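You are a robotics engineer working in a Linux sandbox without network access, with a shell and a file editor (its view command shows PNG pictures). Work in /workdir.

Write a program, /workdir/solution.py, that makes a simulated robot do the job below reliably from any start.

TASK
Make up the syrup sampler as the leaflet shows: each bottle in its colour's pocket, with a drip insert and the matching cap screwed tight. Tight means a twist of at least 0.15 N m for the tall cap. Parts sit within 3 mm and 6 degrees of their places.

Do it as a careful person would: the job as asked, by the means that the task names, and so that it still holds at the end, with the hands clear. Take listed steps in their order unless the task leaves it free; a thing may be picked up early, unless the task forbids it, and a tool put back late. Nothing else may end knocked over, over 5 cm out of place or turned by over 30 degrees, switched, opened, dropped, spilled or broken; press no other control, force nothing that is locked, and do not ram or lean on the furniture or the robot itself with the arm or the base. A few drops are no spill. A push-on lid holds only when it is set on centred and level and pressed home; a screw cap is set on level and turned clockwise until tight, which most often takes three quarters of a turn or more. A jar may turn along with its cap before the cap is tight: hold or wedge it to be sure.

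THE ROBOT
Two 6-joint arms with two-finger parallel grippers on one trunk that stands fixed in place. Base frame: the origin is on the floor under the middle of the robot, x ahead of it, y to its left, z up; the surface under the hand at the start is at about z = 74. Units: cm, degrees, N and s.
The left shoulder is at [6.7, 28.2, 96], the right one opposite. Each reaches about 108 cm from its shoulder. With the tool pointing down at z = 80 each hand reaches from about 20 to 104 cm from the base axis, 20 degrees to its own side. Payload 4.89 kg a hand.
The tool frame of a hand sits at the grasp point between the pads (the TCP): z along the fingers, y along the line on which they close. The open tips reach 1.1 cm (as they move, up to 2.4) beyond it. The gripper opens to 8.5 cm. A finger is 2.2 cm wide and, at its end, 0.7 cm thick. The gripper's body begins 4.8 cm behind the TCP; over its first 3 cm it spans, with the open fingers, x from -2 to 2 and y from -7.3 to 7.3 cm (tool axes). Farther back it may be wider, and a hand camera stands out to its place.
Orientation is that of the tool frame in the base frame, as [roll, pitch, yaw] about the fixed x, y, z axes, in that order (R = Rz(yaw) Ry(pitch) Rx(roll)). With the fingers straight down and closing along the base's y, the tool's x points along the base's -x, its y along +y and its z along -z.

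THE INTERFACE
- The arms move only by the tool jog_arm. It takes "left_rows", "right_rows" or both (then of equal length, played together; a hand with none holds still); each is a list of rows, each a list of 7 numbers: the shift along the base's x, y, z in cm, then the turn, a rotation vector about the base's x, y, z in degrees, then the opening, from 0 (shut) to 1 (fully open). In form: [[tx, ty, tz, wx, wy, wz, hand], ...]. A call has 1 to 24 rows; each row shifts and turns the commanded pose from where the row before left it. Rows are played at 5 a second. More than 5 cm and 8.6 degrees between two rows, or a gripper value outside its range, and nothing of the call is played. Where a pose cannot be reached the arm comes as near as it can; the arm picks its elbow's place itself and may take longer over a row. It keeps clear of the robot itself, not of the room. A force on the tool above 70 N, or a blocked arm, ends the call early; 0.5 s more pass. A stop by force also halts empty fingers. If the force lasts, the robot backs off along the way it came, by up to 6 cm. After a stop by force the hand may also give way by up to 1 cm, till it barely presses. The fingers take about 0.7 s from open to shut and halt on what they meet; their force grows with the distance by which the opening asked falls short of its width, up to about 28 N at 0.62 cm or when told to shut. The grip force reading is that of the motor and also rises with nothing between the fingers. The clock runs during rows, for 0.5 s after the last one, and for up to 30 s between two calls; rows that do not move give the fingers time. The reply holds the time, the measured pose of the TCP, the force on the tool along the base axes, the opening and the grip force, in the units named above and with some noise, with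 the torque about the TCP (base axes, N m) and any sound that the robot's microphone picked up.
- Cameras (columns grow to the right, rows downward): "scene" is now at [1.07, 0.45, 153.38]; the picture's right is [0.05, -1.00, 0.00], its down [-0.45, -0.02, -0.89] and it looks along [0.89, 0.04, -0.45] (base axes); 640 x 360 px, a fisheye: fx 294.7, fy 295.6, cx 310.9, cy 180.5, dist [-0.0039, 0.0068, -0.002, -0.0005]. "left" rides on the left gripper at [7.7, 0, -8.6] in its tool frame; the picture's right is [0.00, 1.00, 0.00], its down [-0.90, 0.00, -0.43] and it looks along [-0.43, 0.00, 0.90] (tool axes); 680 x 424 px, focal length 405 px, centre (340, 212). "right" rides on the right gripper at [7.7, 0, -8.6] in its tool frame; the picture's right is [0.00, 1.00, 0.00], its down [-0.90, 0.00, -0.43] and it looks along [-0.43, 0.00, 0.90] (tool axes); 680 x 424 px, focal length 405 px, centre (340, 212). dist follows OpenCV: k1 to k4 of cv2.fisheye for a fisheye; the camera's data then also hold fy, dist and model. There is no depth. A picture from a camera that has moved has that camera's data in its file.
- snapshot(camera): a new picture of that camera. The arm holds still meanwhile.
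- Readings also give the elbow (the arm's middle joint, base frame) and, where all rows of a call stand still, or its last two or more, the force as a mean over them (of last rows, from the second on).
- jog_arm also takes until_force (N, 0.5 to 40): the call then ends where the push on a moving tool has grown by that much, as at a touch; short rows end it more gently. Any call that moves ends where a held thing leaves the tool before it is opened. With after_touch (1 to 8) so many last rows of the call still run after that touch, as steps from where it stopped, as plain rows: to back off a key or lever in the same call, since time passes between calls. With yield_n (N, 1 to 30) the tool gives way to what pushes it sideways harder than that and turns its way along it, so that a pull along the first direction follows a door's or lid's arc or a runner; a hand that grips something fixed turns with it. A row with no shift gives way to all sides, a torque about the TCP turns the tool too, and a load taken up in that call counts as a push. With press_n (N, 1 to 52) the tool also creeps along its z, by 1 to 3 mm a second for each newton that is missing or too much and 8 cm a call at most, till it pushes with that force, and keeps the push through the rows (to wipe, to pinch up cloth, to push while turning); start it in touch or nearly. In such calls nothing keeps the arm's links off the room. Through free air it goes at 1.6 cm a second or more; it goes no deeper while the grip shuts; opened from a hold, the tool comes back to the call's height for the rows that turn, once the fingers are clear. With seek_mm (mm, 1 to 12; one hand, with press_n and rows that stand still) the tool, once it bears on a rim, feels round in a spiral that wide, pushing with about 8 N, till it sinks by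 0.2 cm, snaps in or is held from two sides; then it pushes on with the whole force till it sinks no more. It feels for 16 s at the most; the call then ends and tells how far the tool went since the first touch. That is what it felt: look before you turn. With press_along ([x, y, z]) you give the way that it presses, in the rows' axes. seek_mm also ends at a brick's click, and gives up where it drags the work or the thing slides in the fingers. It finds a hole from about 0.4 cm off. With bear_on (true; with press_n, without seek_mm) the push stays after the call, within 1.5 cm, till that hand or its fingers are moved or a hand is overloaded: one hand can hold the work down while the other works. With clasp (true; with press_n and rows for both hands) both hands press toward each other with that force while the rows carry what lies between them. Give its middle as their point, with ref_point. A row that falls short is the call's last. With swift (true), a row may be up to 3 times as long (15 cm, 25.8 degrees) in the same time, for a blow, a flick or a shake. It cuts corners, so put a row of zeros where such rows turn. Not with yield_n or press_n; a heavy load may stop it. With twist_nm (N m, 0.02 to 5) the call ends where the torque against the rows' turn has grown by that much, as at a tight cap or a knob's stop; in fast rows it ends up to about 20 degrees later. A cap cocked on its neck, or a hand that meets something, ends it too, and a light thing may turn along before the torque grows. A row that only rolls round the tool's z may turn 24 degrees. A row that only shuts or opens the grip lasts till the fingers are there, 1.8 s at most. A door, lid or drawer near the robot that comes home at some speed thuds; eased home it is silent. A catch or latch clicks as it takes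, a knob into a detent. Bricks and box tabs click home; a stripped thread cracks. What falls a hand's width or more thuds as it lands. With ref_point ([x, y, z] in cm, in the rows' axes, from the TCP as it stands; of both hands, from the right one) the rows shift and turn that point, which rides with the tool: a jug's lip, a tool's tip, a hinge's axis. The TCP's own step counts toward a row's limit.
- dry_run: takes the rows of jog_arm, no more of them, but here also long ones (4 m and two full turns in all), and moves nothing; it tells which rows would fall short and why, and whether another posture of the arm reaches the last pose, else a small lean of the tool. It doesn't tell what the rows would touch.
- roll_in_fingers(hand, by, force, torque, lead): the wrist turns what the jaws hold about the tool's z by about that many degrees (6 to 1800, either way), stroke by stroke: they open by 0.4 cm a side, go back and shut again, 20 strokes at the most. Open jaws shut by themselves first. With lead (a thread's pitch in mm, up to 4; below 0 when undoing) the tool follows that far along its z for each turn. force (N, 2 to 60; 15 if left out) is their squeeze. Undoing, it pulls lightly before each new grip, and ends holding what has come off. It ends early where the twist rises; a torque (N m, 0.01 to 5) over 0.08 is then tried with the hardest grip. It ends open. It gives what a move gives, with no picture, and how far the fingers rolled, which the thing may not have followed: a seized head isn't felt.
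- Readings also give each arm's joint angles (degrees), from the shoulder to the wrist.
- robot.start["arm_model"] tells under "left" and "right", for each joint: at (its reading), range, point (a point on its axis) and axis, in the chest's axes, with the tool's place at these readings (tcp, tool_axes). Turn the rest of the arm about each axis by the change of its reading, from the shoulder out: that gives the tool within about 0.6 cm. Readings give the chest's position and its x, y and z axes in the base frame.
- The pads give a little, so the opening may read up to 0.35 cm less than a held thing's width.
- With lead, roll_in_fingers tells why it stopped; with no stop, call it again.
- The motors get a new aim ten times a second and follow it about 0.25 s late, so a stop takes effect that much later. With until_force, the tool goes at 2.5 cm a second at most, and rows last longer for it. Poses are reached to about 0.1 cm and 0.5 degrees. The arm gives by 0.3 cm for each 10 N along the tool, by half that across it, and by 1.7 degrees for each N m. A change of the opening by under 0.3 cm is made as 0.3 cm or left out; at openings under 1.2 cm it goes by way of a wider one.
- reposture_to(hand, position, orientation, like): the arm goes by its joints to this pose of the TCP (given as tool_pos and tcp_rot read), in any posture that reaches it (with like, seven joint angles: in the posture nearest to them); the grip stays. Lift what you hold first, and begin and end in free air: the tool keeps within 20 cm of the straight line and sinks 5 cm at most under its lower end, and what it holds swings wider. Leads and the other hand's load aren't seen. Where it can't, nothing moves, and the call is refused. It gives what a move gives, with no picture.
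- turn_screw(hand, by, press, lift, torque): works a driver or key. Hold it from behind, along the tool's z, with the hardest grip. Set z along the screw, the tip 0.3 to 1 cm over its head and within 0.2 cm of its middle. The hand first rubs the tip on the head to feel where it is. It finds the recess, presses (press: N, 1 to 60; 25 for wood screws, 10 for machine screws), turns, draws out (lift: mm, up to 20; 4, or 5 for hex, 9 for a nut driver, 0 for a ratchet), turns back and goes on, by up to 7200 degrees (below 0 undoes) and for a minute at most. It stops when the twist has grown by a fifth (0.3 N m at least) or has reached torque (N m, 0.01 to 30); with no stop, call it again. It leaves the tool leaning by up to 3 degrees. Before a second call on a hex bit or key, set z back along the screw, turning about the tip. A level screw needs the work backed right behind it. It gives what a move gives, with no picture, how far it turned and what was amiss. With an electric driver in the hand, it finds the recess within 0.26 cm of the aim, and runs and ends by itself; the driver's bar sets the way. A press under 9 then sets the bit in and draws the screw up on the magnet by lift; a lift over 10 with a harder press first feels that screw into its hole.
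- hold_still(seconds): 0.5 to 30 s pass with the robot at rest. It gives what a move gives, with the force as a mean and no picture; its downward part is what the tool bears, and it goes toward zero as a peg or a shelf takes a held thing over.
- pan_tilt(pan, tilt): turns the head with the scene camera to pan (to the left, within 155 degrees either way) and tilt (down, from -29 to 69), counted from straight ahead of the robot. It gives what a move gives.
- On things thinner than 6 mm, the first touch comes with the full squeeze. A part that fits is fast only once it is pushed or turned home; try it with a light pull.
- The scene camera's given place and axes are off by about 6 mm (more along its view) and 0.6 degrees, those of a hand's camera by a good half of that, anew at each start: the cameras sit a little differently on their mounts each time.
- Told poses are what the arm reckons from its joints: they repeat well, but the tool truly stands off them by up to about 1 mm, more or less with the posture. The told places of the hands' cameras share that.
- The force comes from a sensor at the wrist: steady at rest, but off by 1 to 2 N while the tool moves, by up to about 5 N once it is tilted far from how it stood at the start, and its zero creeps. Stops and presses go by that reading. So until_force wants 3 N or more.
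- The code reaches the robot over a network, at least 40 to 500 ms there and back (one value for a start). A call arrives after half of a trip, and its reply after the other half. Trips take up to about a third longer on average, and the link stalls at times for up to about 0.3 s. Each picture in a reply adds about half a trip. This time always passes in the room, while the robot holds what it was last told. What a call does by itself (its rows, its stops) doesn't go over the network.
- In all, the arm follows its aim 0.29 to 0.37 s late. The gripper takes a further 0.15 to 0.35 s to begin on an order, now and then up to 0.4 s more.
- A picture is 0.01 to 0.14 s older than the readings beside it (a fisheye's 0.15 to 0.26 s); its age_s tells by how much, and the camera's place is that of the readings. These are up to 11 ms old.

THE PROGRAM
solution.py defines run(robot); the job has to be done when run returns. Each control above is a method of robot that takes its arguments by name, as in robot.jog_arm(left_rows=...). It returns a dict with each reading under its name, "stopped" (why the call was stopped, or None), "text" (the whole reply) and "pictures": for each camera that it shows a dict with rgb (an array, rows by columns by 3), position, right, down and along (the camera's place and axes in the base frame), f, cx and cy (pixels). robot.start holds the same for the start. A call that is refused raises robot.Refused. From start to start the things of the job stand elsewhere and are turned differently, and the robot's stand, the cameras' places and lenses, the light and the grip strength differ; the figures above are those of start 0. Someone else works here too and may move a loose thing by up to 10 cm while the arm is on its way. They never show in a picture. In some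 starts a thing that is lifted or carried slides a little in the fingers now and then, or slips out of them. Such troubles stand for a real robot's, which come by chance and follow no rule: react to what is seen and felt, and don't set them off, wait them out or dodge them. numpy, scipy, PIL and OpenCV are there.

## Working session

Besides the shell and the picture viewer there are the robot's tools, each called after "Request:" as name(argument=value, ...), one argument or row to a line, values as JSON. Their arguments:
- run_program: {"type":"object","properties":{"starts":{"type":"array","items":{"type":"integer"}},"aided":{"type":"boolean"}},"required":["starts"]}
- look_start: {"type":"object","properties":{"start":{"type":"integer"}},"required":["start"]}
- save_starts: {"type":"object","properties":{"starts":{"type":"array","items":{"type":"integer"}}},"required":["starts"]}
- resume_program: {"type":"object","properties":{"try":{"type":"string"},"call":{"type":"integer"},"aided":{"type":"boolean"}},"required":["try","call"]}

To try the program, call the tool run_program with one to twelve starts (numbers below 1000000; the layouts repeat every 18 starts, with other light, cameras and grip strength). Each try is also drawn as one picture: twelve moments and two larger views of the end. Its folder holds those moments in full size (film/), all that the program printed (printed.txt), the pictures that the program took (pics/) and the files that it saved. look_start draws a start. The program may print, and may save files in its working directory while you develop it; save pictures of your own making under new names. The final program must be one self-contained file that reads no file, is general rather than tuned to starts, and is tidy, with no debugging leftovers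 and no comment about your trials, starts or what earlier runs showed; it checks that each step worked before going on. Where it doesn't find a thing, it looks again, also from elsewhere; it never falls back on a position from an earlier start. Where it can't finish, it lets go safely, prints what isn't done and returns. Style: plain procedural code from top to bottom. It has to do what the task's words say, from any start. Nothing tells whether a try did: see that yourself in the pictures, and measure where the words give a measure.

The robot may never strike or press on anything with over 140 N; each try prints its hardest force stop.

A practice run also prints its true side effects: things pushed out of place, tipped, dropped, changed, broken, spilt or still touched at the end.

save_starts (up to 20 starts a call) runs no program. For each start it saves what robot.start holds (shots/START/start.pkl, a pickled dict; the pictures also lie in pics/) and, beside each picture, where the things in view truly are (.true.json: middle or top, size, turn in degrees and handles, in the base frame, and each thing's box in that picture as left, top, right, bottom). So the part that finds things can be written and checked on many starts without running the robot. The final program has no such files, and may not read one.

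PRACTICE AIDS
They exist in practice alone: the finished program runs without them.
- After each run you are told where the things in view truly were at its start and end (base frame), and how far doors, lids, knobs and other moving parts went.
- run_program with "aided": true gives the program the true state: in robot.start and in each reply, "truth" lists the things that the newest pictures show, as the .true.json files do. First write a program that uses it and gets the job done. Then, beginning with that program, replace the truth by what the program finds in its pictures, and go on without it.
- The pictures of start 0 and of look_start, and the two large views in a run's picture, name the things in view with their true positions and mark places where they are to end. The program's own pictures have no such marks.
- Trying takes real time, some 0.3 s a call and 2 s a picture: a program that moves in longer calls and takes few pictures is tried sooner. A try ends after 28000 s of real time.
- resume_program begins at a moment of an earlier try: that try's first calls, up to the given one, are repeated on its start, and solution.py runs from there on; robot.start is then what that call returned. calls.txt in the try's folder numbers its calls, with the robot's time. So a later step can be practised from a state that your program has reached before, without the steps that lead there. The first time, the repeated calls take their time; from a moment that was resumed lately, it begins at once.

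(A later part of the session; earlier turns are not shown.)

View /workdir/tmp/right0.png

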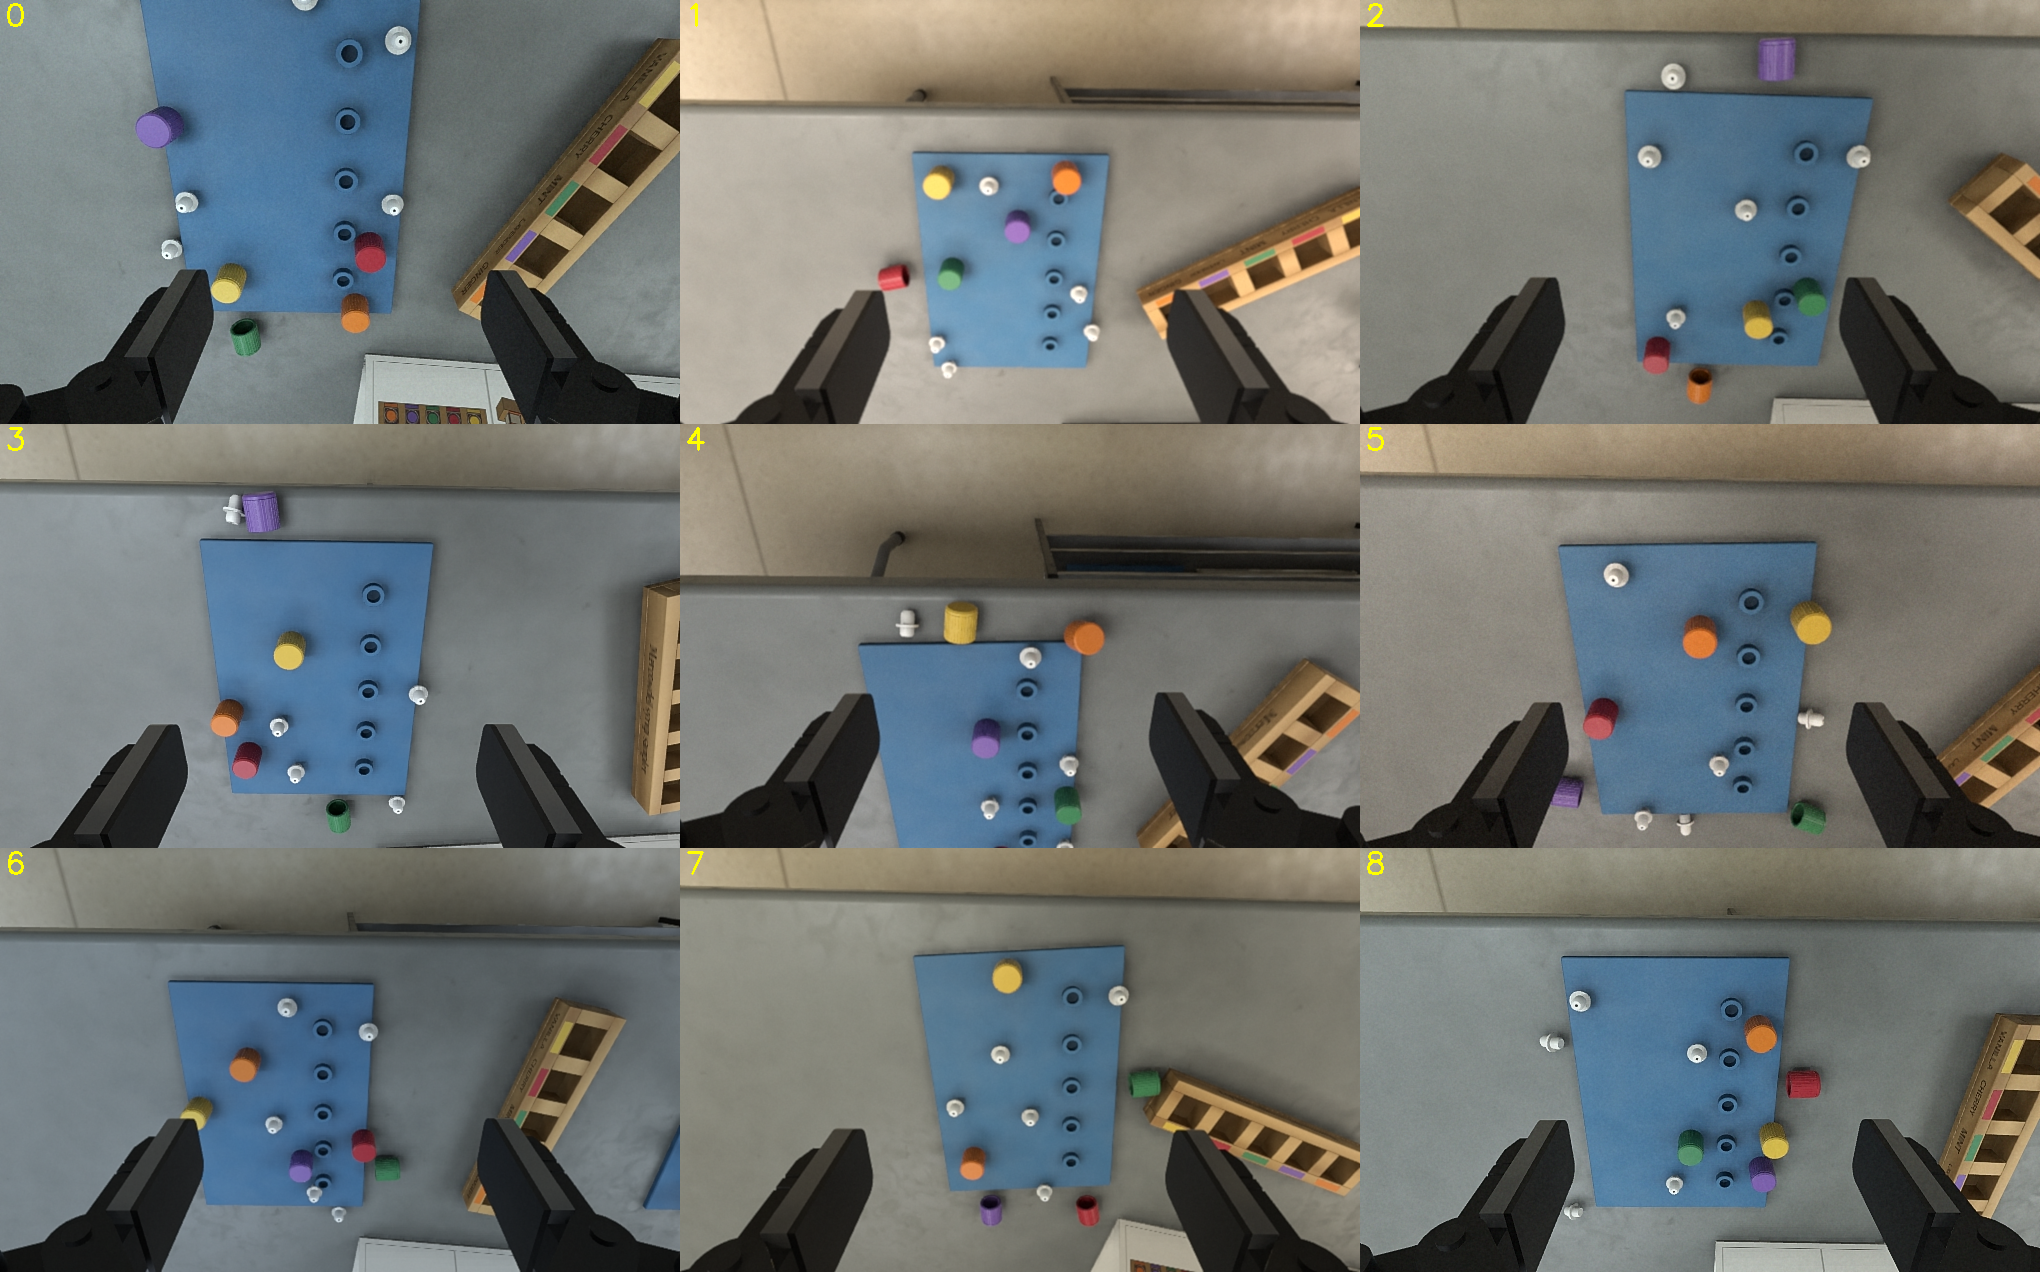

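View /workdir/tmp/left0.png

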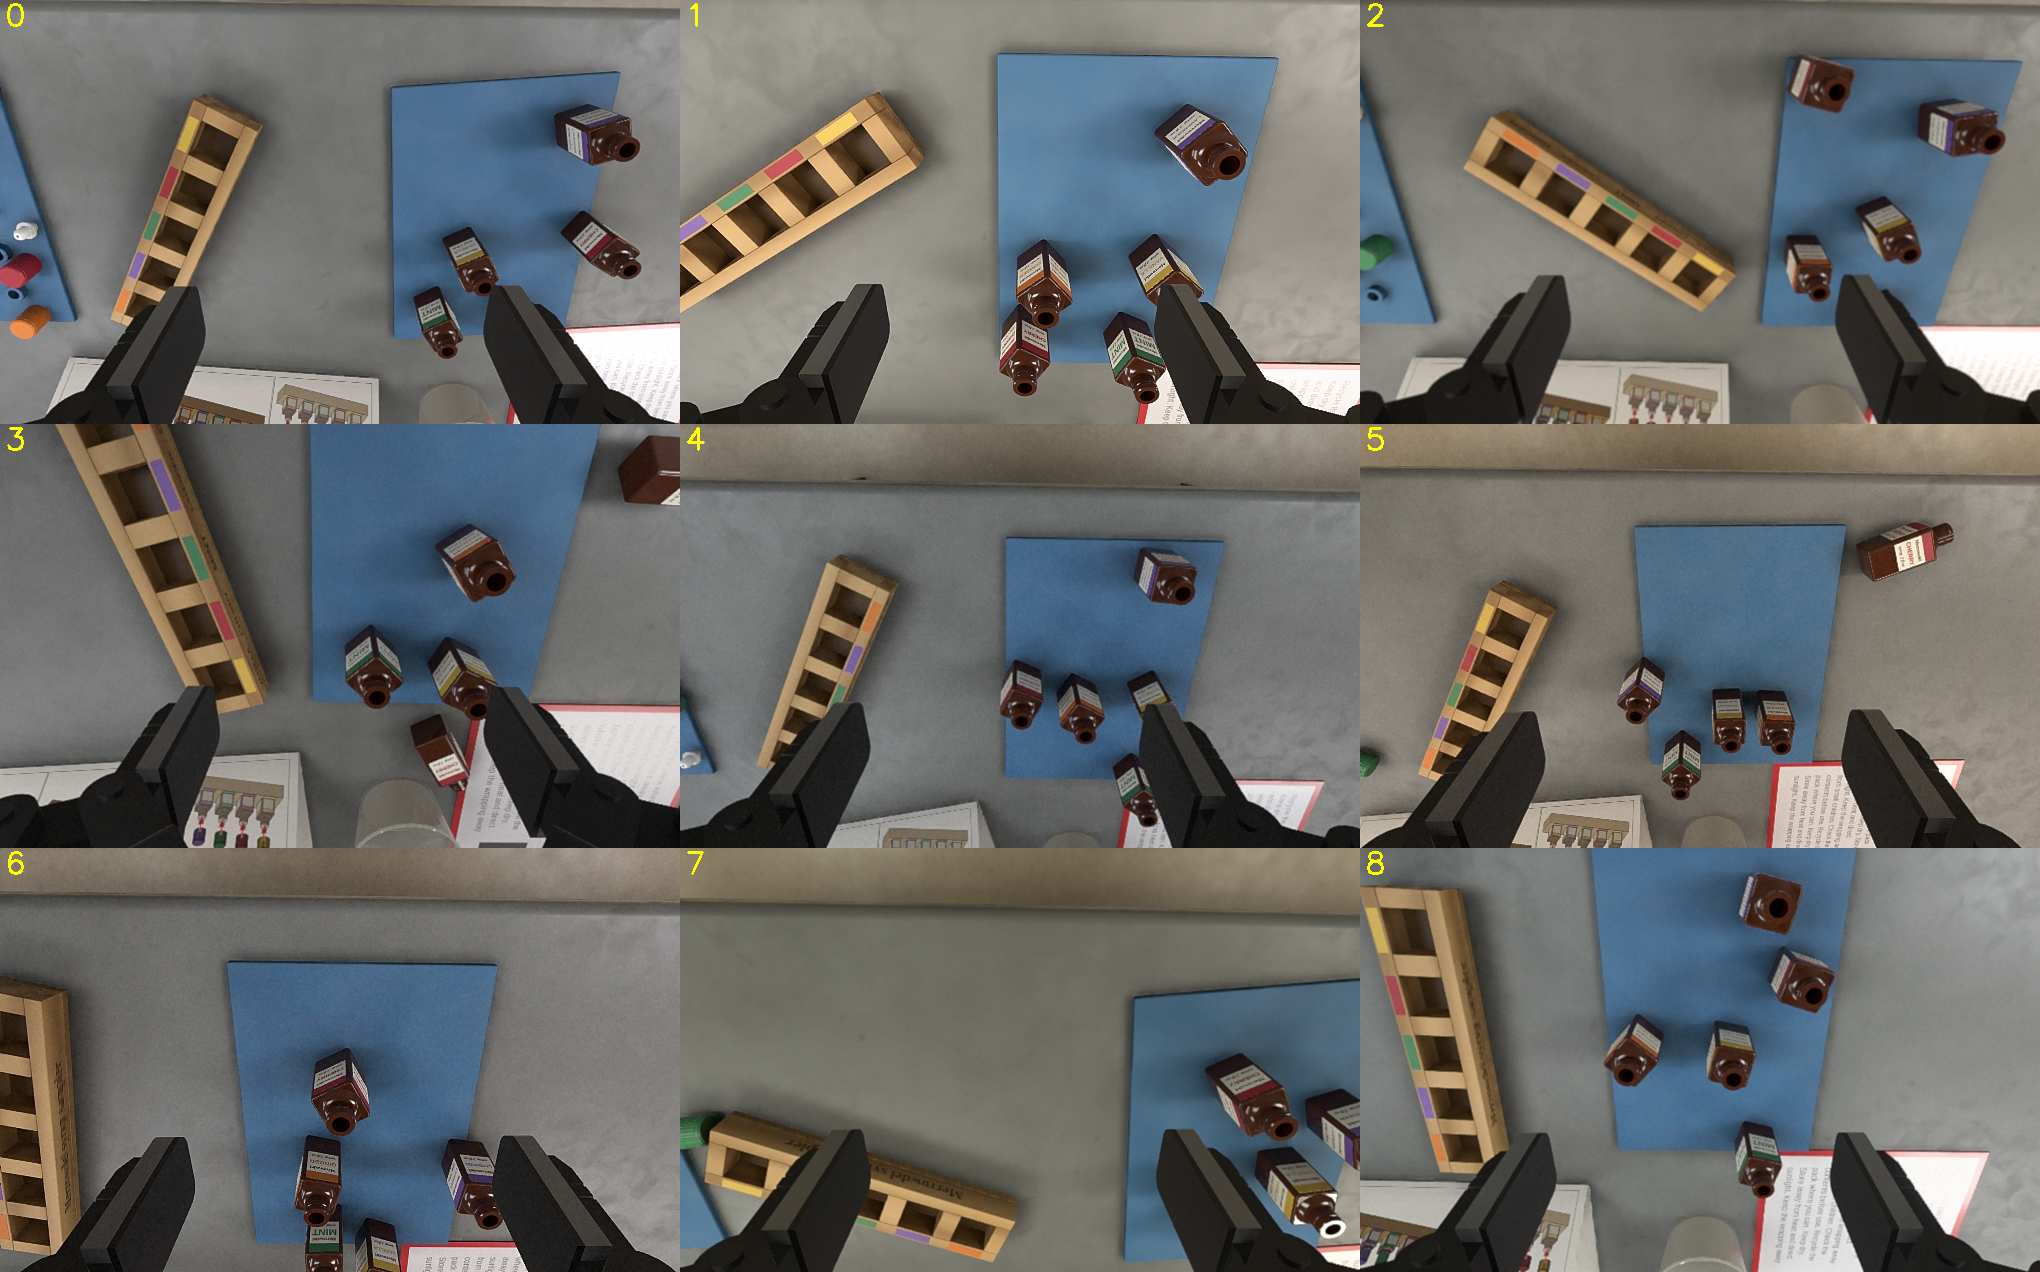

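```bash
cd /workdir; mkdir -p dev; cat > dev/base.py <<'EOF'
import numpy as np, cv2, time, pickle
from scipy.spatial.transform import Rotation as Rot

S = {}
CAMP = np.array([7.7, 0, -8.6])
CAMR = np.array([[0, 1, 0], [-0.9033, 0, -0.4291], [-0.4291, 0, 0.9033]]).T

def note(r):
    S['r'] = r
    return r

def pose(h):
    r = S['r']
    return np.array(r[h + '_tool_pos'], float), Rot.from_euler('xyz', r[h + '_tcp_rot'], degrees=True).as_matrix()

def down(yaw):
    return Rot.from_euler('xyz', [180, 0, 180 + yaw], degrees=True).as_matrix()

def init(robot):
    S['robot'] = robot
    note(robot.start)
    for h in ('left', 'right'):
        p, R = pose(h)
        S[h] = [p, R, min(1.0, robot.start[h + '_opening'] / 8.5)]

def go(h, p=None, R=None, g=None, step=4.0, turn=8.0, **kw):
    p0, R0, g0 = S[h]
    p = p0 if p is None else np.array(p, float)
    R = R0 if R is None else R
    g = g0 if g is None else g
    w = Rot.from_matrix(R @ R0.T).as_rotvec(degrees=True)
    n = int(max(1, np.ceil(np.linalg.norm(p - p0) / step), np.ceil(np.linalg.norm(w) / turn)))
    rows = [[*map(float, (p - p0) / n), *map(float, w / n), float(g)]] * n
    for i in range(0, n, 24):
        r = note(S['robot'].jog_arm(**{h + '_rows': rows[i:i + 24]}, **kw))
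        if r['stopped']:
            print('STOP', r['stopped'])
            pp, RR = pose(h)
            S[h] = [pp, RR, g]
            return r
    S[h] = [p, R, g]
    return r

def cam_pose(eye, target, up):
    z = np.array(target, float) - eye
    z /= np.linalg.norm(z)
    x = np.cross(z, up); x /= np.linalg.norm(x)
    y = np.cross(z, x)
    R = np.array([x, y, z]).T @ CAMR.T
    return np.array(eye) - R @ CAMP, R

def snap(h, name=None):
    r = note(S['robot'].snapshot(camera=h))
    if name:
        pickle.dump(r, open(name + '.pkl', 'wb'))
    return r
EOF
cat dev/base.py > solution.py; cat >> solution.py <<'EOF'

def run(robot):
    init(robot)
    print([m for m in dir(robot) if not m.startswith('_')])
    r = go('left', [55, 45, 110])
    print(r.keys(), r['pictures'].keys()); print(r['text'])
    for i, (eye, tg) in enumerate([([72, 13, 108], [102, 14, 86]), ([80, 20, 104], [102, 21, 86]), ([80, 7, 104], [102, 7, 86])]):
        p, R = cam_pose(np.array(eye, float), tg, [0, 0, -1])
        print(p, R)
        r = go('right', p, R)
        print(r['text'])
        r = snap('right', f'leaf{i}')
    print(r['text'])
    r = robot.dry_run(right_rows=[[0,0,-50,0,0,0,1],[100,0,0,0,0,0,1]])
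    print(r)
EOF
```

```text
(no output)
```

Request:
run_program(
  starts=[0],
  aided=true,
)

```text
start 0: the program ran to its end; ended at 7 s after 8 calls; force stops 0; side effects: none; picture: runs/002_start0/film.png
truly, at the start (base frame, cm): sampler caddy middle [72.0, 13.7, 75.7], turned -29.0 degrees; square vanilla bottle middle [74.5, 45.2, 79.1], turned 28.0 degrees; drip insert middle [71.9, -22.7, 76.0], turned -152.0 degrees; square cherry bottle middle [72.5, 58.6, 79.1], turned 58.0 degrees; drip insert middle [72.1, -3.4, 76.0], turned -118.0 degrees; square mint bottle middle [82.6, 42.6, 79.1], turned -59.0 degrees; drip insert middle [77.4, -25.3, 75.2], turned 72.0 degrees; square lavender bottle middle [60.8, 54.8, 79.1], turned 18.0 degrees; drip insert middle [57.9, -3.8, 76.0], turned 27.0 degrees; square ginger bottle middle [84.0, 53.2, 79.1], turned 69.0 degrees; drip insert middle [54.8, -11.1, 76.0], turned -50.0 degrees; tall cap middle [80.7, -19.6, 76.3], turned -70.0 degrees; tall cap middle [77.0, -5.4, 76.3], turned 133.0 degrees; tall cap middle [88.8, -18.9, 75.4], turned 96.0 degrees; tall cap middle [64.7, -23.6, 76.3], turned -168.0 degrees; tall cap middle [84.5, -6.7, 76.3], turned -35.0 degrees
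truly, at the end (base frame, cm): sampler caddy middle [72.0, 13.7, 75.7], turned -29.0 degrees; square vanilla bottle middle [74.5, 45.2, 79.1], turned 28.0 degrees; square cherry bottle middle [72.5, 58.6, 79.1], turned 58.0 degrees; drip insert middle [72.1, -3.4, 76.0], turned -118.0 degrees; square mint bottle middle [82.6, 42.6, 79.1], turned -59.0 degrees; square lavender bottle middle [60.8, 54.8, 79.1], turned 18.0 degrees; square ginger bottle middle [84.0, 53.2, 79.1], turned 69.0 degrees; tall cap middle [80.7, -19.6, 76.3], turned -70.0 degrees; tall cap middle [77.0, -5.4, 76.3], turned 133.0 degrees; tall cap middle [88.8, -18.9, 75.4], turned 96.0 degrees; tall cap middle [64.7, -23.6, 76.3], turned -168.0 degrees; tall cap middle [84.5, -6.7, 76.3], turned -35.0 degrees; sampler leaflet middle [103.8, 14.7, 87.3], turned -96.0 degrees; cap board middle [69.8, -13.3, 74.9], turned -91.0 degrees; bottle board middle [72.3, 48.3, 74.4], turned -86.0 degrees; white guide block middle [126.5, 1.0, 94.6], turned 0.0 degrees
s end (1 is at the shoulder); short by 91.8 cm and 0.0 degrees; no clear posture reaches the last pose from here)', 'right hand would fall short': 'row 2 (row 2: joint 3 at its end (1 is at the shoulder); short by 91.8 cm and 0.0 degrees; no clear posture reaches the last pose from here)', 'truth': [{'name': 'sampler caddy', 'centre': [72.0, 13.7, 75.7], 'size': [29.2, 6.4, 3.4], 'yaw': -29.0, 'tilt': 0, 'foot_top_z': [74.0, 77.4]}, {'name': 'square vanilla bottle', 'centre': [74.5, 45.2, 79.1], 'size': [3.6, 3.6, 8.6], 'yaw': 28.0, 'tilt': 0, 'foot_top_z': [74.8, 83.4]}, {'name': 'square cherry bottle', 'centre': [72.5, 58.6, 79.1], 'size': [3.6, 3.6, 8.6], 'yaw': 58.0, 'tilt': 0, 'foot_top_z': [74.8, 83.4]}, {'name': 'drip insert', 'centre':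 [72.1, -3.4, 76.0], 'size': [2.0, 2.0, 2.4], 'yaw': -118.0, 'tilt': 0, 'foot_top_z': [74.8, 77.2]}, {'name': 'square mint bottle', 'centre': [82.6, 42.6, 79.1], 'size': [3.6, 3.6, 8.6], 'yaw': -59.0, 'tilt': 0, 'foot_top_z': [74.8, 83.4]}, {'name': 'square lavender bottle', 'centre': [60.8, 54.8, 79.1], 'size': [3.6, 3.6, 8.6], 'yaw': 18.0, 'tilt': 0, 'foot_top_z': [74.8, 83.4]}, {'name': 'square ginger bottle', 'centre': [84.0, 53.2, 79.1], 'size': [3.6, 3.6, 8.6], 'yaw': 69.0, 'tilt': 0, 'foot_top_z': [74.8, 83.4]}, {'name': 'tall cap', 'centre': [80.7, -19.6, 76.3], 'size': [2.9, 2.9, 3.1], 'yaw': -70.0, 'tilt': 0, 'foot_top_z': [74.8, 77.9]}, {'name': 'tall cap', 'centre': [77.0, -5.4, 76.3], 'size': [2.9, 2.9, 3.1], 'yaw': 133.0, 'tilt': 0, 'foot_top_z': [74.8, 77.9]}, {'name': 'tall cap', 'centre': [88.8, -18.9, 75.4], 'size': [2.9, 2.9, 3.1], 'yaw': 96.0, 'tilt': 90, 'foot_top_z': [73.6, 77.2]}, {'name': 'tall cap', 'centre': [64.7, -23.6, 76.3], 'size': [2.9, 2.9, 3.1], 'yaw': -168.0, 'tilt': 0, 'foot_top_z': [74.8, 77.9]}, {'name': 'tall cap', 'centre': [84.5, -6.7, 76.3], 'size': [2.9, 2.9, 3.1], 'yaw': -35.0, 'tilt': 0, 'foot_top_z': [74.8, 77.9]}, {'name': 'sampler leaflet', 'centre': [103.8, 14.7, 87.3], 'size': [42.0, 19.3, 26.5], 'yaw': -96.0, 'tilt': 0, 'foot_top_z': [74.0, 100.5]}, {'name': 'cap board', 'centre': [69.8, -13.3, 74.9], 'size': [22.0, 32.0, 1.8], 'yaw': -91.0, 'tilt': 0, 'foot_top_z': [74.0, 75.7]}, {'name': 'bottle board', 'centre': [72.3, 48.3, 74.4], 'size': [22.0, 32.0, 0.8], 'yaw': -86.0, 'tilt': 0, 'foot_top_z': [74.0, 74.8]}, {'name': 'white guide block', 'centre': [126.5, 1.0, 94.6], 'size': [6.0, 4.5, 12.5], 'yaw': 0.0, 'tilt': 0, 'foot_top_z': [88.4, 100.9]}], 'pictures': {}}
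```

```bash
cd /workdir; ls -R runs/002_start0; cat runs/002_start0/calls.txt; cut -c1-400 runs/002_start0/printed.txt | head -120
```

```text
runs/002_start0:
calls.txt
film
film.png
leaf0.pkl
leaf1.pkl
leaf2.pkl
pics
printed.txt
solution.py

runs/002_start0/film:
00_0s.png
01_0s.png
02_0s.png
03_6s.png
04_6s.png
05_6s.png
06_6s.png
07_6s.png
08_6s.png
09_7s.png
10_7s.png
11_7s.png

runs/002_start0/pics:
000_left.json
000_left.png
000_right.json
000_right.png
000_scene.json
000_scene.png
003_right.json
003_right.png
006_right.json
006_right.png
008_right.json
008_right.png
1 1.5 s jog_arm
2 4.0 s jog_arm
3 4.1 s snapshot
4 5.6 s jog_arm
5 5.6 s snapshot
6 7.2 s jog_arm
7 7.3 s snapshot
8 7.4 s dry_run
['Refused', 'start']
dict_keys(['stopped', 'text', 'time_s', 'left_tool_pos', 'left_tcp_rot', 'left_ft_force', 'left_wrist_torque', 'left_opening', 'left_finger_force', 'left_joint angles', 'left_elbow', 'right_tool_pos', 'right_tcp_rot', 'right_ft_force', 'right_wrist_torque', 'right_opening', 'right_finger_force', 'right_joint angles', 'right_elbow', "left joints allow a turn about the tool's z of", 'chest position'
time_s: 1.5
left_tool_pos: [54.95, 44.99, 109.99]
left_tcp_rot: [-179.8, 0.1, -180.0]
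left_ft_force: [0.2, -0.2, 0.2]
left_wrist_torque: [0.04, 0.02, 0.01]
left_opening: 8.51
left_finger_force: 0.0
left_joint angles: [-19.5, -2.4, 0.0, 98.6, 96.2, 89.8, -19.4]
left_elbow: [4.5, 40.71, 138.5]
right_tool_pos: [64.04, -8.16, 101.24]
right_tcp_rot: [-180.0, 0.0, -180.0]
right_ft_force: [-0.1, 0.1, -0.5]
right_wrist_torque: [0.0, -0.02, 0.0]
right_opening: 8.51
right_finger_force: 0.0
right_joint angles: [18.7, 24.7, 0.0, 78.9, 103.5, 90.0, 18.7]
right_elbow: [22.6, -35.58, 134.6]
left joints allow a turn about the tool's z of: [150.0, -190.0]
chest position: [-0.0, 0.0, 96.0]
chest axes: [[1.0, 0.0001, 0.0], [-0.0001, 1.0, 0.0], [0.0, 0.0, 1.0]]
head pan, tilt: [2.7, 27.0]
[ 82.85477742  13.36182591 104.08806408] [[-0.87959295 -0.03331483  0.4746409 ]
 [-0.02931976  0.99944491  0.01582136]
 [-0.47490451  0.         -0.88008147]]
time_s: 4.0
left_tool_pos: [54.96, 45.02, 109.98]
left_tcp_rot: [-179.9, 0.0, -179.9]
left_ft_force: [0.4, 0.0, 0.3]
left_wrist_torque: [-0.02, 0.06, 0.0]
left_opening: 8.51
left_finger_force: 0.0
left_joint angles: [-19.4, -2.3, 0.0, 98.6, 96.2, 89.9, -19.3]
left_elbow: [4.6, 40.81, 138.51]
right_tool_pos: [82.81, 13.41, 104.18]
right_tcp_rot: [179.9, 28.3, -178.1]
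right_ft_force: [-0.7, 0.9, 0.3]
right_wrist_torque: [-0.1, -0.09, -0.07]
right_opening: 8.51
right_finger_force: 0.0
right_joint angles: [31.1, 58.4, 0.0, 27.2, 110.9, 103.3, 26.2]
right_elbow: [36.68, -22.7, 118.21]
right joints allow a turn about the tool's z of: [140.0, -200.0]
chest position: [-0.0, 0.0, 96.0]
chest axes: [[1.0, 0.0001, 0.0001], [-0.0001, 1.0, 0.0], [-0.0001, 0.0, 1.0]]
head pan, tilt: [2.7, 27.0]
[90.62851219 20.48311419 99.520973  ] [[-0.90296018 -0.04540766  0.42740916]
 [-0.04104364  0.99896854  0.01942769]
 [-0.42785047  0.         -0.90389251]]
time_s: 5.6
left_tool_pos: [54.97, 45.02, 109.98]
left_tcp_rot: [-179.9, 0.0, -180.0]
left_ft_force: [0.1, -0.1, 0.0]
left_wrist_torque: [0.02, 0.01, 0.0]
left_opening: 8.51
left_finger_force: 0.1
left_joint angles: [-19.4, -2.3, 0.0, 98.6, 96.2, 89.9, -19.4]
left_elbow: [4.6, 40.81, 138.51]
right_tool_pos: [84.75, 15.11, 102.93]
right_tcp_rot: [179.9, 27.9, -178.1]
right_ft_force: [-1.0, 0.8, 0.3]
right_wrist_torque: [-0.09, -0.12, -0.06]
right_opening: 8.51
right_finger_force: 0.0
right_joint angles: [31.3, 71.0, 0.0, 3.8, 99.6, 103.2, 26.5]
right_elbow: [39.99, -20.51, 109.81]
right hand out of reach, approached as far as the arm can: row 1 (row 1: joint 3 at its end (1 is at the shoulder); short by 1.0 cm and 0.0 degrees)
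right joints allow a turn about the tool's z of: [140.0, -200.0]
chest position: [-0.0, 0.0, 96.0]
chest axes: [[1.0, 0.0, 0.0], [0.0, 1.0, 0.0], [0.0, 0.0, 1.0]]
head pan, tilt: [2.7, 27.0]
[90.63721987  7.         99.5155929 ] [[-0.90410877  0.          0.42739329]
 [ 0.          1.          0.        ]
 [-0.42739329  0.         -0.90410877]]
time_s: 7.2
left_tool_pos: [54.99, 45.0, 109.97]
left_tcp_rot: [-179.9, 0.0, -180.0]
left_ft_force: [0.1, 0.3, -0.2]
left_wrist_torque: [-0.04, 0.01, 0.0]
left_opening: 8.51
left_finger_force: 0.0
left_joint angles: [-19.4, -2.3, 0.0, 98.6, 96.2, 89.9, -19.4]
left_elbow: [4.6, 40.81, 138.51]
right_tool_pos: [84.75, 1.65, 102.85]
right_tcp_rot: [179.8, 27.4, 179.6]
right_ft_force: [-0.9, 1.0, 0.0]
right_wrist_torque: [-0.13, -0.1, -0.06]
right_opening: 8.51
right_finger_force: 0.0
right_joint angles: [23.3, 47.6, 0.0, 49.2, 122.3, 100.5, 21.3]
right_elbow: [34.6, -29.0, 124.7]
right joints allow a turn about the tool's z of: [150.0, -190.0]
chest position: [0.01, -0.01, 96.0]
chest axes: [[1.0, -0.0001, -0.0001], [0.0001, 1.0, 0.0001], [0.0001, -0.0001, 1.0]]
head pan, tilt: [2.7, 27.0]
taken
{'stopped': None, 'text': 'right hand would fall short: row 2 (row 2: joint 3 at its end (1 is at the shoulder); short by 91.8 cm and 0.0 degrees; no clear posture reaches the last pose from here)', 'right hand would fall short': 'row 2 (row 2: joint 3 at its end (1 is at the shoulder); short by 91.8 cm and 0.0 degrees; no clear posture reaches the last pose from here)', 'truth': [{'name': 'sample
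```

View /workdir/runs/002_start0/pics/003_right.png

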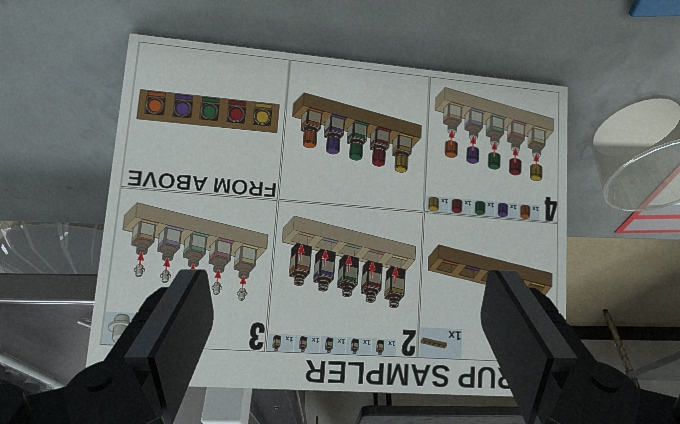

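View /workdir/runs/002_start0/film.png

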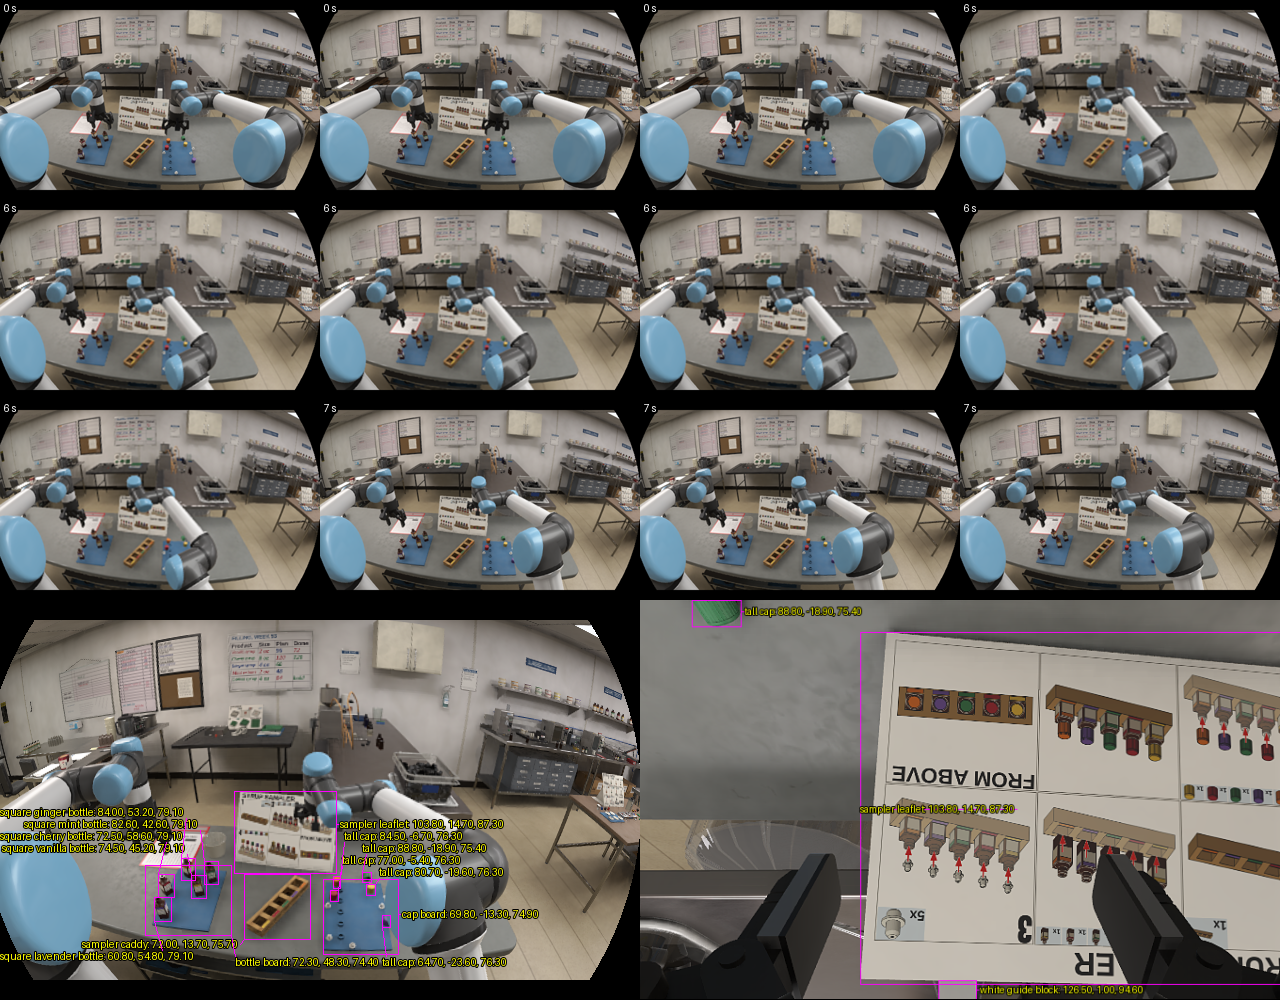

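```bash
cd /workdir; python3 - <<'EOF'
import cv2,numpy as np
im=cv2.imread('runs/002_start0/pics/008_right.png'); a=cv2.imread('runs/002_start0/pics/003_right.png')
im=cv2.rotate(im,cv2.ROTATE_180); a=cv2.rotate(a,cv2.ROTATE_180)
cv2.imwrite('tmp/a.png',cv2.resize(a[20:400,100:600],None,fx=2.6,fy=2.6,interpolation=cv2.INTER_CUBIC))
import pickle
for s in (0,5,9):
    d=pickle.load(open(f'shots/{s}/start.pkl','rb'))
    from scipy.spatial.transform import Rotation as Rot
    for h in ('left','right'):
        R=Rot.from_euler('xyz',d[h+'_tcp_rot'],degrees=True).as_matrix(); p=np.array(d[h+'_tool_pos']); c=d['pictures'][h]
        print(s,h,(R.T@(c['position']-p)).round(3),(R.T@c['right']).round(4),(R.T@c['along']).round(4),c['f'],c['cx'],c['cy'])
    print({k:v for k,v in d['pictures']['scene'].items() if k!='rgb'})
EOF
cat dev/base.py > solution.py; cat >> solution.py <<'EOF'

def look(h, target, dist, az, el, name, g=None):
    d = np.array([np.cos(np.radians(el)) * np.cos(np.radians(az)), np.cos(np.radians(el)) * np.sin(np.radians(az)), -np.sin(np.radians(el))])
    eye = np.array(target) - dist * d
    up = -np.array([np.sin(np.radians(el)) * np.cos(np.radians(az)), np.sin(np.radians(el)) * np.sin(np.radians(az)), np.cos(np.radians(el))])
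    p, R = cam_pose(eye, target, up)
    r = go(h, p, R, g)
    go(h)
    print(name, p.round(1), [l for l in r['text'].split('\n') if 'reach' in l])
    snap(h, name)

def run(robot):
    init(robot)
    go('right', [55, -30, 105])
    # caddy from the left hand
    for i, (tg, dist, az, el) in enumerate([([72, 13.7, 77.4], 30, -29, 90), ([72, 13.7, 77.4], 30, 61, 70), ([72, 13.7, 77.4], 30, -119, 70), ([72, 13.7, 77.4], 30, -29, 60),
                                            ([63, 18.7, 77.4], 19, -29, 88), ([63, 18.7, 77.4], 20, 30, 60)]):
        look('left', tg, dist, az, el, f'cad{i}')
    go('left', [60, 40, 105], down(0))
    for i, (tg, dist, az, el) in enumerate([([60.8, 54.8, 80], 24, 18, 35), ([60.8, 54.8, 80], 24, 63, 35), ([60.8, 54.8, 80], 24, 108, 35), ([60.8, 54.8, 80], 24, 18, 88), ([60.8, 54.8, 80], 26, -72, 45)]):
        look('left', tg, dist, az, el, f'bot{i}')
    go('left', [60, 40, 105], down(0))
    for i, (tg, dist, az, el) in enumerate([([54.8, -11.1, 76], 19, 0, 32), ([54.8, -11.1, 76], 18, 0, 60), ([54.8, -11.1, 76], 17, 0, 88), ([64.7, -23.6, 76], 19, 0, 32), ([88.8, -18.9, 75.4], 20, 0, 45),([88.8, -18.9, 75.4], 19, 0, 85)]):
        look('right', tg, dist, az, el, f'ins{i}')
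    go('right', [55, -20, 105], down(0))
EOF
```

```text
0 left [ 7.63 -0.09 -8.62] [9.0e-04 1.0e+00 1.2e-03] [-4.290e-01 -7.000e-04  9.034e-01] 404.8 340.0 212.0
0 right [ 7.65 -0.06 -8.7 ] [-1.e-04  1.e+00 -0.e+00] [-4.291e-01 -1.000e-04  9.033e-01] 404.8 340.0 212.0
{'position': array([  1.07,   0.45, 153.38]), 'right': array([ 0.0463, -0.9989,  0.    ]), 'down': array([-0.4528, -0.021 , -0.8914]), 'along': array([ 0.8904,  0.0413, -0.4533]), 'f': 294.7, 'cx': 310.9, 'cy': 180.5, 'fy': 295.6, 'dist': array([-0.0039,  0.0068, -0.002 , -0.0005]), 'model': 'fisheye', 'age_s': 0.226}
5 left [ 7.605 -0.06  -8.627] [-8.0e-04  1.0e+00 -1.9e-03] [-0.4317  0.0013  0.902 ] 404.8 340.0 212.0
5 right [ 7.665 -0.027 -8.693] [-0.0012  1.     -0.0014] [-4.308e-01  8.000e-04  9.025e-01] 404.8 340.0 212.0
{'position': array([ -0.31,   3.48, 151.33]), 'right': array([ 0.3875, -0.9219,  0.    ]), 'down': array([-0.586 , -0.2463, -0.772 ]), 'along': array([ 0.7117,  0.2991, -0.6356]), 'f': 294.7, 'cx': 310.9, 'cy': 180.5, 'fy': 295.6, 'dist': array([-0.0039,  0.0068, -0.002 , -0.0005]), 'model': 'fisheye', 'age_s': 0.203}
9 left [ 7.755 -0.031 -8.596] [ 4.0e-04  1.0e+00 -1.3e-03] [-0.4326  0.0013  0.9015] 404.8 340.0 212.0
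9 right [ 7.745 -0.    -8.666] [ 4.0e-04  1.0e+00 -1.6e-03] [-0.4328  0.0016  0.9014] 404.8 340.0 212.0
{'position': array([ 3.0000e-02, -4.7000e-01,  1.5067e+02]), 'right': array([-0.054 , -0.9985,  0.    ]), 'down': array([-0.6913,  0.0374, -0.7216]), 'along': array([ 0.7205, -0.039 , -0.6923]), 'f': 294.7, 'cx': 310.9, 'cy': 180.5, 'fy': 295.6, 'dist': array([-0.0039,  0.0068, -0.002 , -0.0005]), 'model': 'fisheye', 'age_s': 0.231}
```

View /workdir/tmp/a.png

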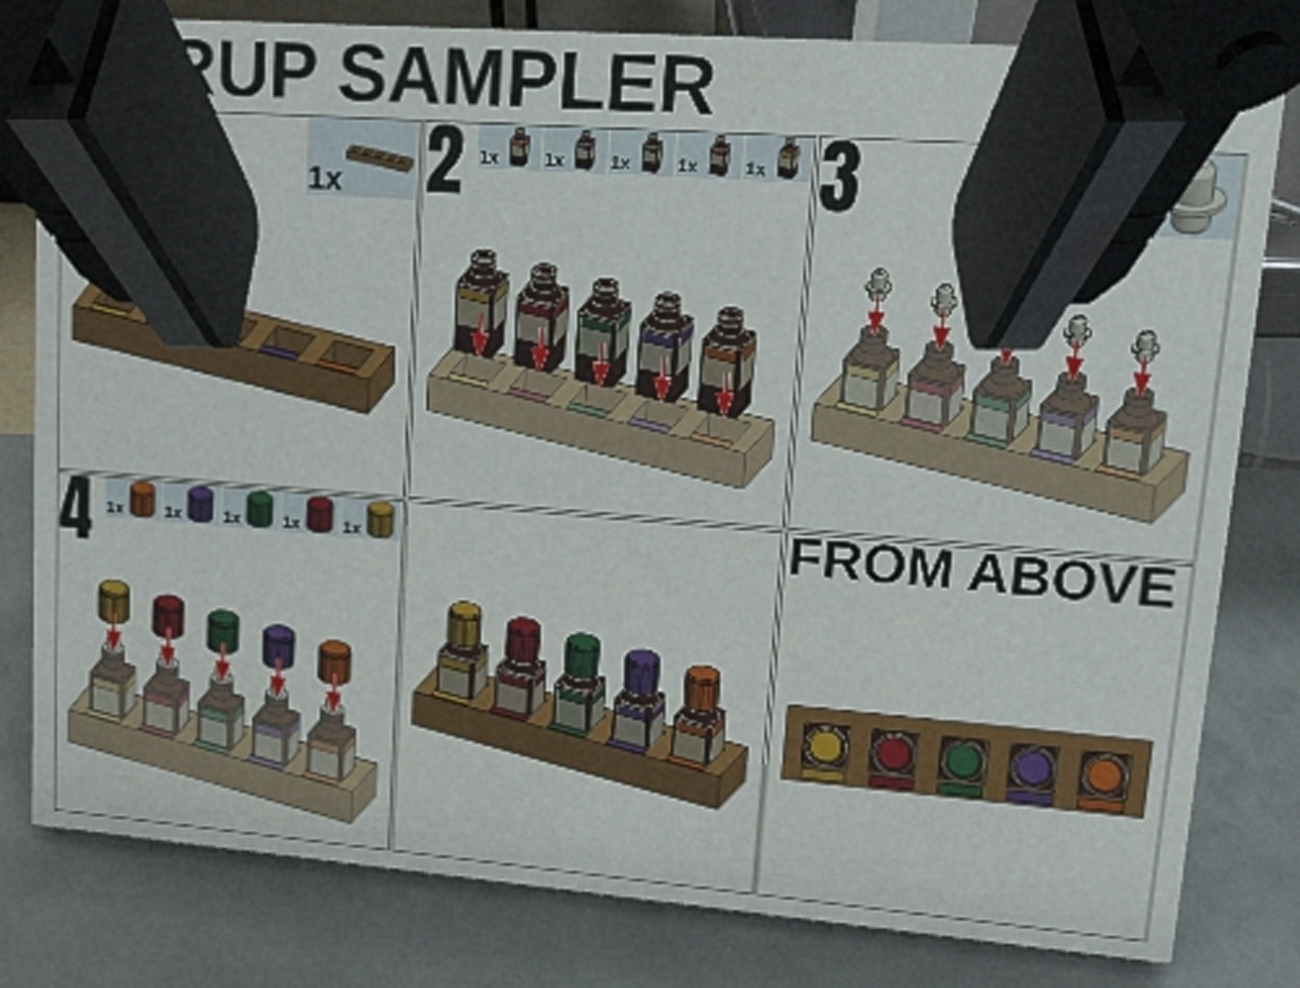

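Request:
run_program(
  starts=[0],
  aided=true,
)

```text
start 0: the program ran to its end; ended at 69 s after 55 calls; force stops 0; side effects: none; picture: runs/003_start0/film.png
truly, at the start (base frame, cm): sampler caddy middle [72.0, 13.7, 75.7], turned -29.0 degrees; square vanilla bottle middle [74.5, 45.2, 79.1], turned 28.0 degrees; drip insert middle [71.9, -22.7, 76.0], turned -152.0 degrees; square cherry bottle middle [72.5, 58.6, 79.1], turned 58.0 degrees; drip insert middle [72.1, -3.4, 76.0], turned -118.0 degrees; square mint bottle middle [82.6, 42.6, 79.1], turned -59.0 degrees; drip insert middle [77.4, -25.3, 75.2], turned 72.0 degrees; square lavender bottle middle [60.8, 54.8, 79.1], turned 18.0 degrees; drip insert middle [57.9, -3.8, 76.0], turned 27.0 degrees; square ginger bottle middle [84.0, 53.2, 79.1], turned 69.0 degrees; drip insert middle [54.8, -11.1, 76.0], turned -50.0 degrees; tall cap middle [80.7, -19.6, 76.3], turned -70.0 degrees; tall cap middle [77.0, -5.4, 76.3], turned 133.0 degrees; tall cap middle [88.8, -18.9, 75.4], turned 96.0 degrees; tall cap middle [64.7, -23.6, 76.3], turned -168.0 degrees; tall cap middle [84.5, -6.7, 76.3], turned -35.0 degrees
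truly, at the end (base frame, cm): sampler caddy middle [72.0, 13.7, 75.7], turned -29.0 degrees; square vanilla bottle middle [74.5, 45.2, 79.1], turned 28.0 degrees; drip insert middle [71.9, -22.7, 76.0], turned -152.0 degrees; square cherry bottle middle [72.5, 58.6, 79.1], turned 58.0 degrees; drip insert middle [72.1, -3.4, 76.0], turned -118.0 degrees; square mint bottle middle [82.6, 42.6, 79.1], turned -59.0 degrees; drip insert middle [77.4, -25.3, 75.2], turned 72.0 degrees; square lavender bottle middle [60.8, 54.8, 79.1], turned 18.0 degrees; drip insert middle [57.9, -3.8, 76.0], turned 27.0 degrees; square ginger bottle middle [84.0, 53.2, 79.1], turned 69.0 degrees; drip insert middle [54.8, -11.1, 76.0], turned -50.0 degrees; tall cap middle [80.7, -19.6, 76.3], turned -70.0 degrees; tall cap middle [77.0, -5.4, 76.3], turned 133.0 degrees; tall cap middle [91.0, -12.7, 75.4], turned -48.0 degrees; tall cap middle [64.7, -23.6, 76.3], turned -168.0 degrees; tall cap middle [84.5, -6.7, 76.3], turned -35.0 degrees
cad0 [74.9 12.1 96.3] []
cad1 [70.3 10.7 96.3] []
cad2 [73.7 16.7 96.3] []
cad3 [66.2 16.9 95.4] []
cad4 [65.6 17.3 85.4] []
cad5 [61.6 17.9 86.8] []
bot0 [52.5 52.1 90.1] []
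bot1 [56.8 47.  90.1] []
bot2 [63.5 46.5 90.1] []
bot3 [63.5 55.7 93. ] []
bot4 [58.3 62.6 92.9] []
ins0 [ 49.8 -11.1  83. ] []
ins1 [ 54.2 -11.1  83.6] []
ins2 [ 57.9 -11.1  82. ] []
ins3 [ 59.7 -23.6  83. ] []
ins4 [ 84.8 -18.9  84. ] []
ins5 [ 91.4 -18.9  83.6] ['right hand out of reach, approached as far as the arm can: row 5 (row 5: joint 3 at its end (1 is at the shoulder); short by 1.3 cm and 8.0 degrees)']
```

```bash
cd /workdir; cat > dev/mont.py <<'EOF'
import sys,pickle,cv2,numpy as np
def load(f):
    r=pickle.load(open(f,'rb')); p=list(r['pictures'].values())[0]; return r,p
def mont(ims,cols,out):
    h=max(i.shape[0] for i in ims); w=max(i.shape[1] for i in ims)
    ims=[np.pad(i,((0,h-i.shape[0]),(0,w-i.shape[1]),(0,0))) for i in ims]
    while len(ims)%cols: ims.append(np.zeros_like(ims[0]))
    cv2.imwrite(out,np.vstack([np.hstack(ims[i:i+cols]) for i in range(0,len(ims),cols)]))
EOF
python3 - <<'EOF'
import sys; sys.path.insert(0,'dev')
from mont import *
d='runs/003_start0/'
mont([load(d+f'cad{i}.pkl')[1]['rgb'][...,::-1] for i in range(6)],2,'tmp/a.png')
mont([cv2.resize(load(d+f'bot{i}.pkl')[1]['rgb'][100:320,250:430,::-1][::-1,::-1],None,fx=2,fy=2,interpolation=cv2.INTER_CUBIC) for i in range(5)],5,'tmp/b.png')
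mont([cv2.resize(load(d+f'ins{i}.pkl')[1]['rgb'][152:272,280:400,::-1][::-1,::-1],None,fx=4,fy=4,interpolation=cv2.INTER_CUBIC) for i in range(6)],3,'tmp/c.png')
for n in ['cad0','bot0','ins0','ins3','ins4','ins5']:
    print(n,[t['centre'] for t in load(d+n+'.pkl')[0]['truth'] if t['tilt']>50])
EOF
```

```text
cad0 [[88.8, -18.9, 75.4]]
bot0 [[88.8, -18.9, 75.4]]
ins0 [[88.8, -18.9, 75.4]]
ins3 [[88.8, -18.9, 75.4]]
ins4 [[88.8, -18.9, 75.4]]
ins5 [[91.0, -12.7, 75.4]]
```

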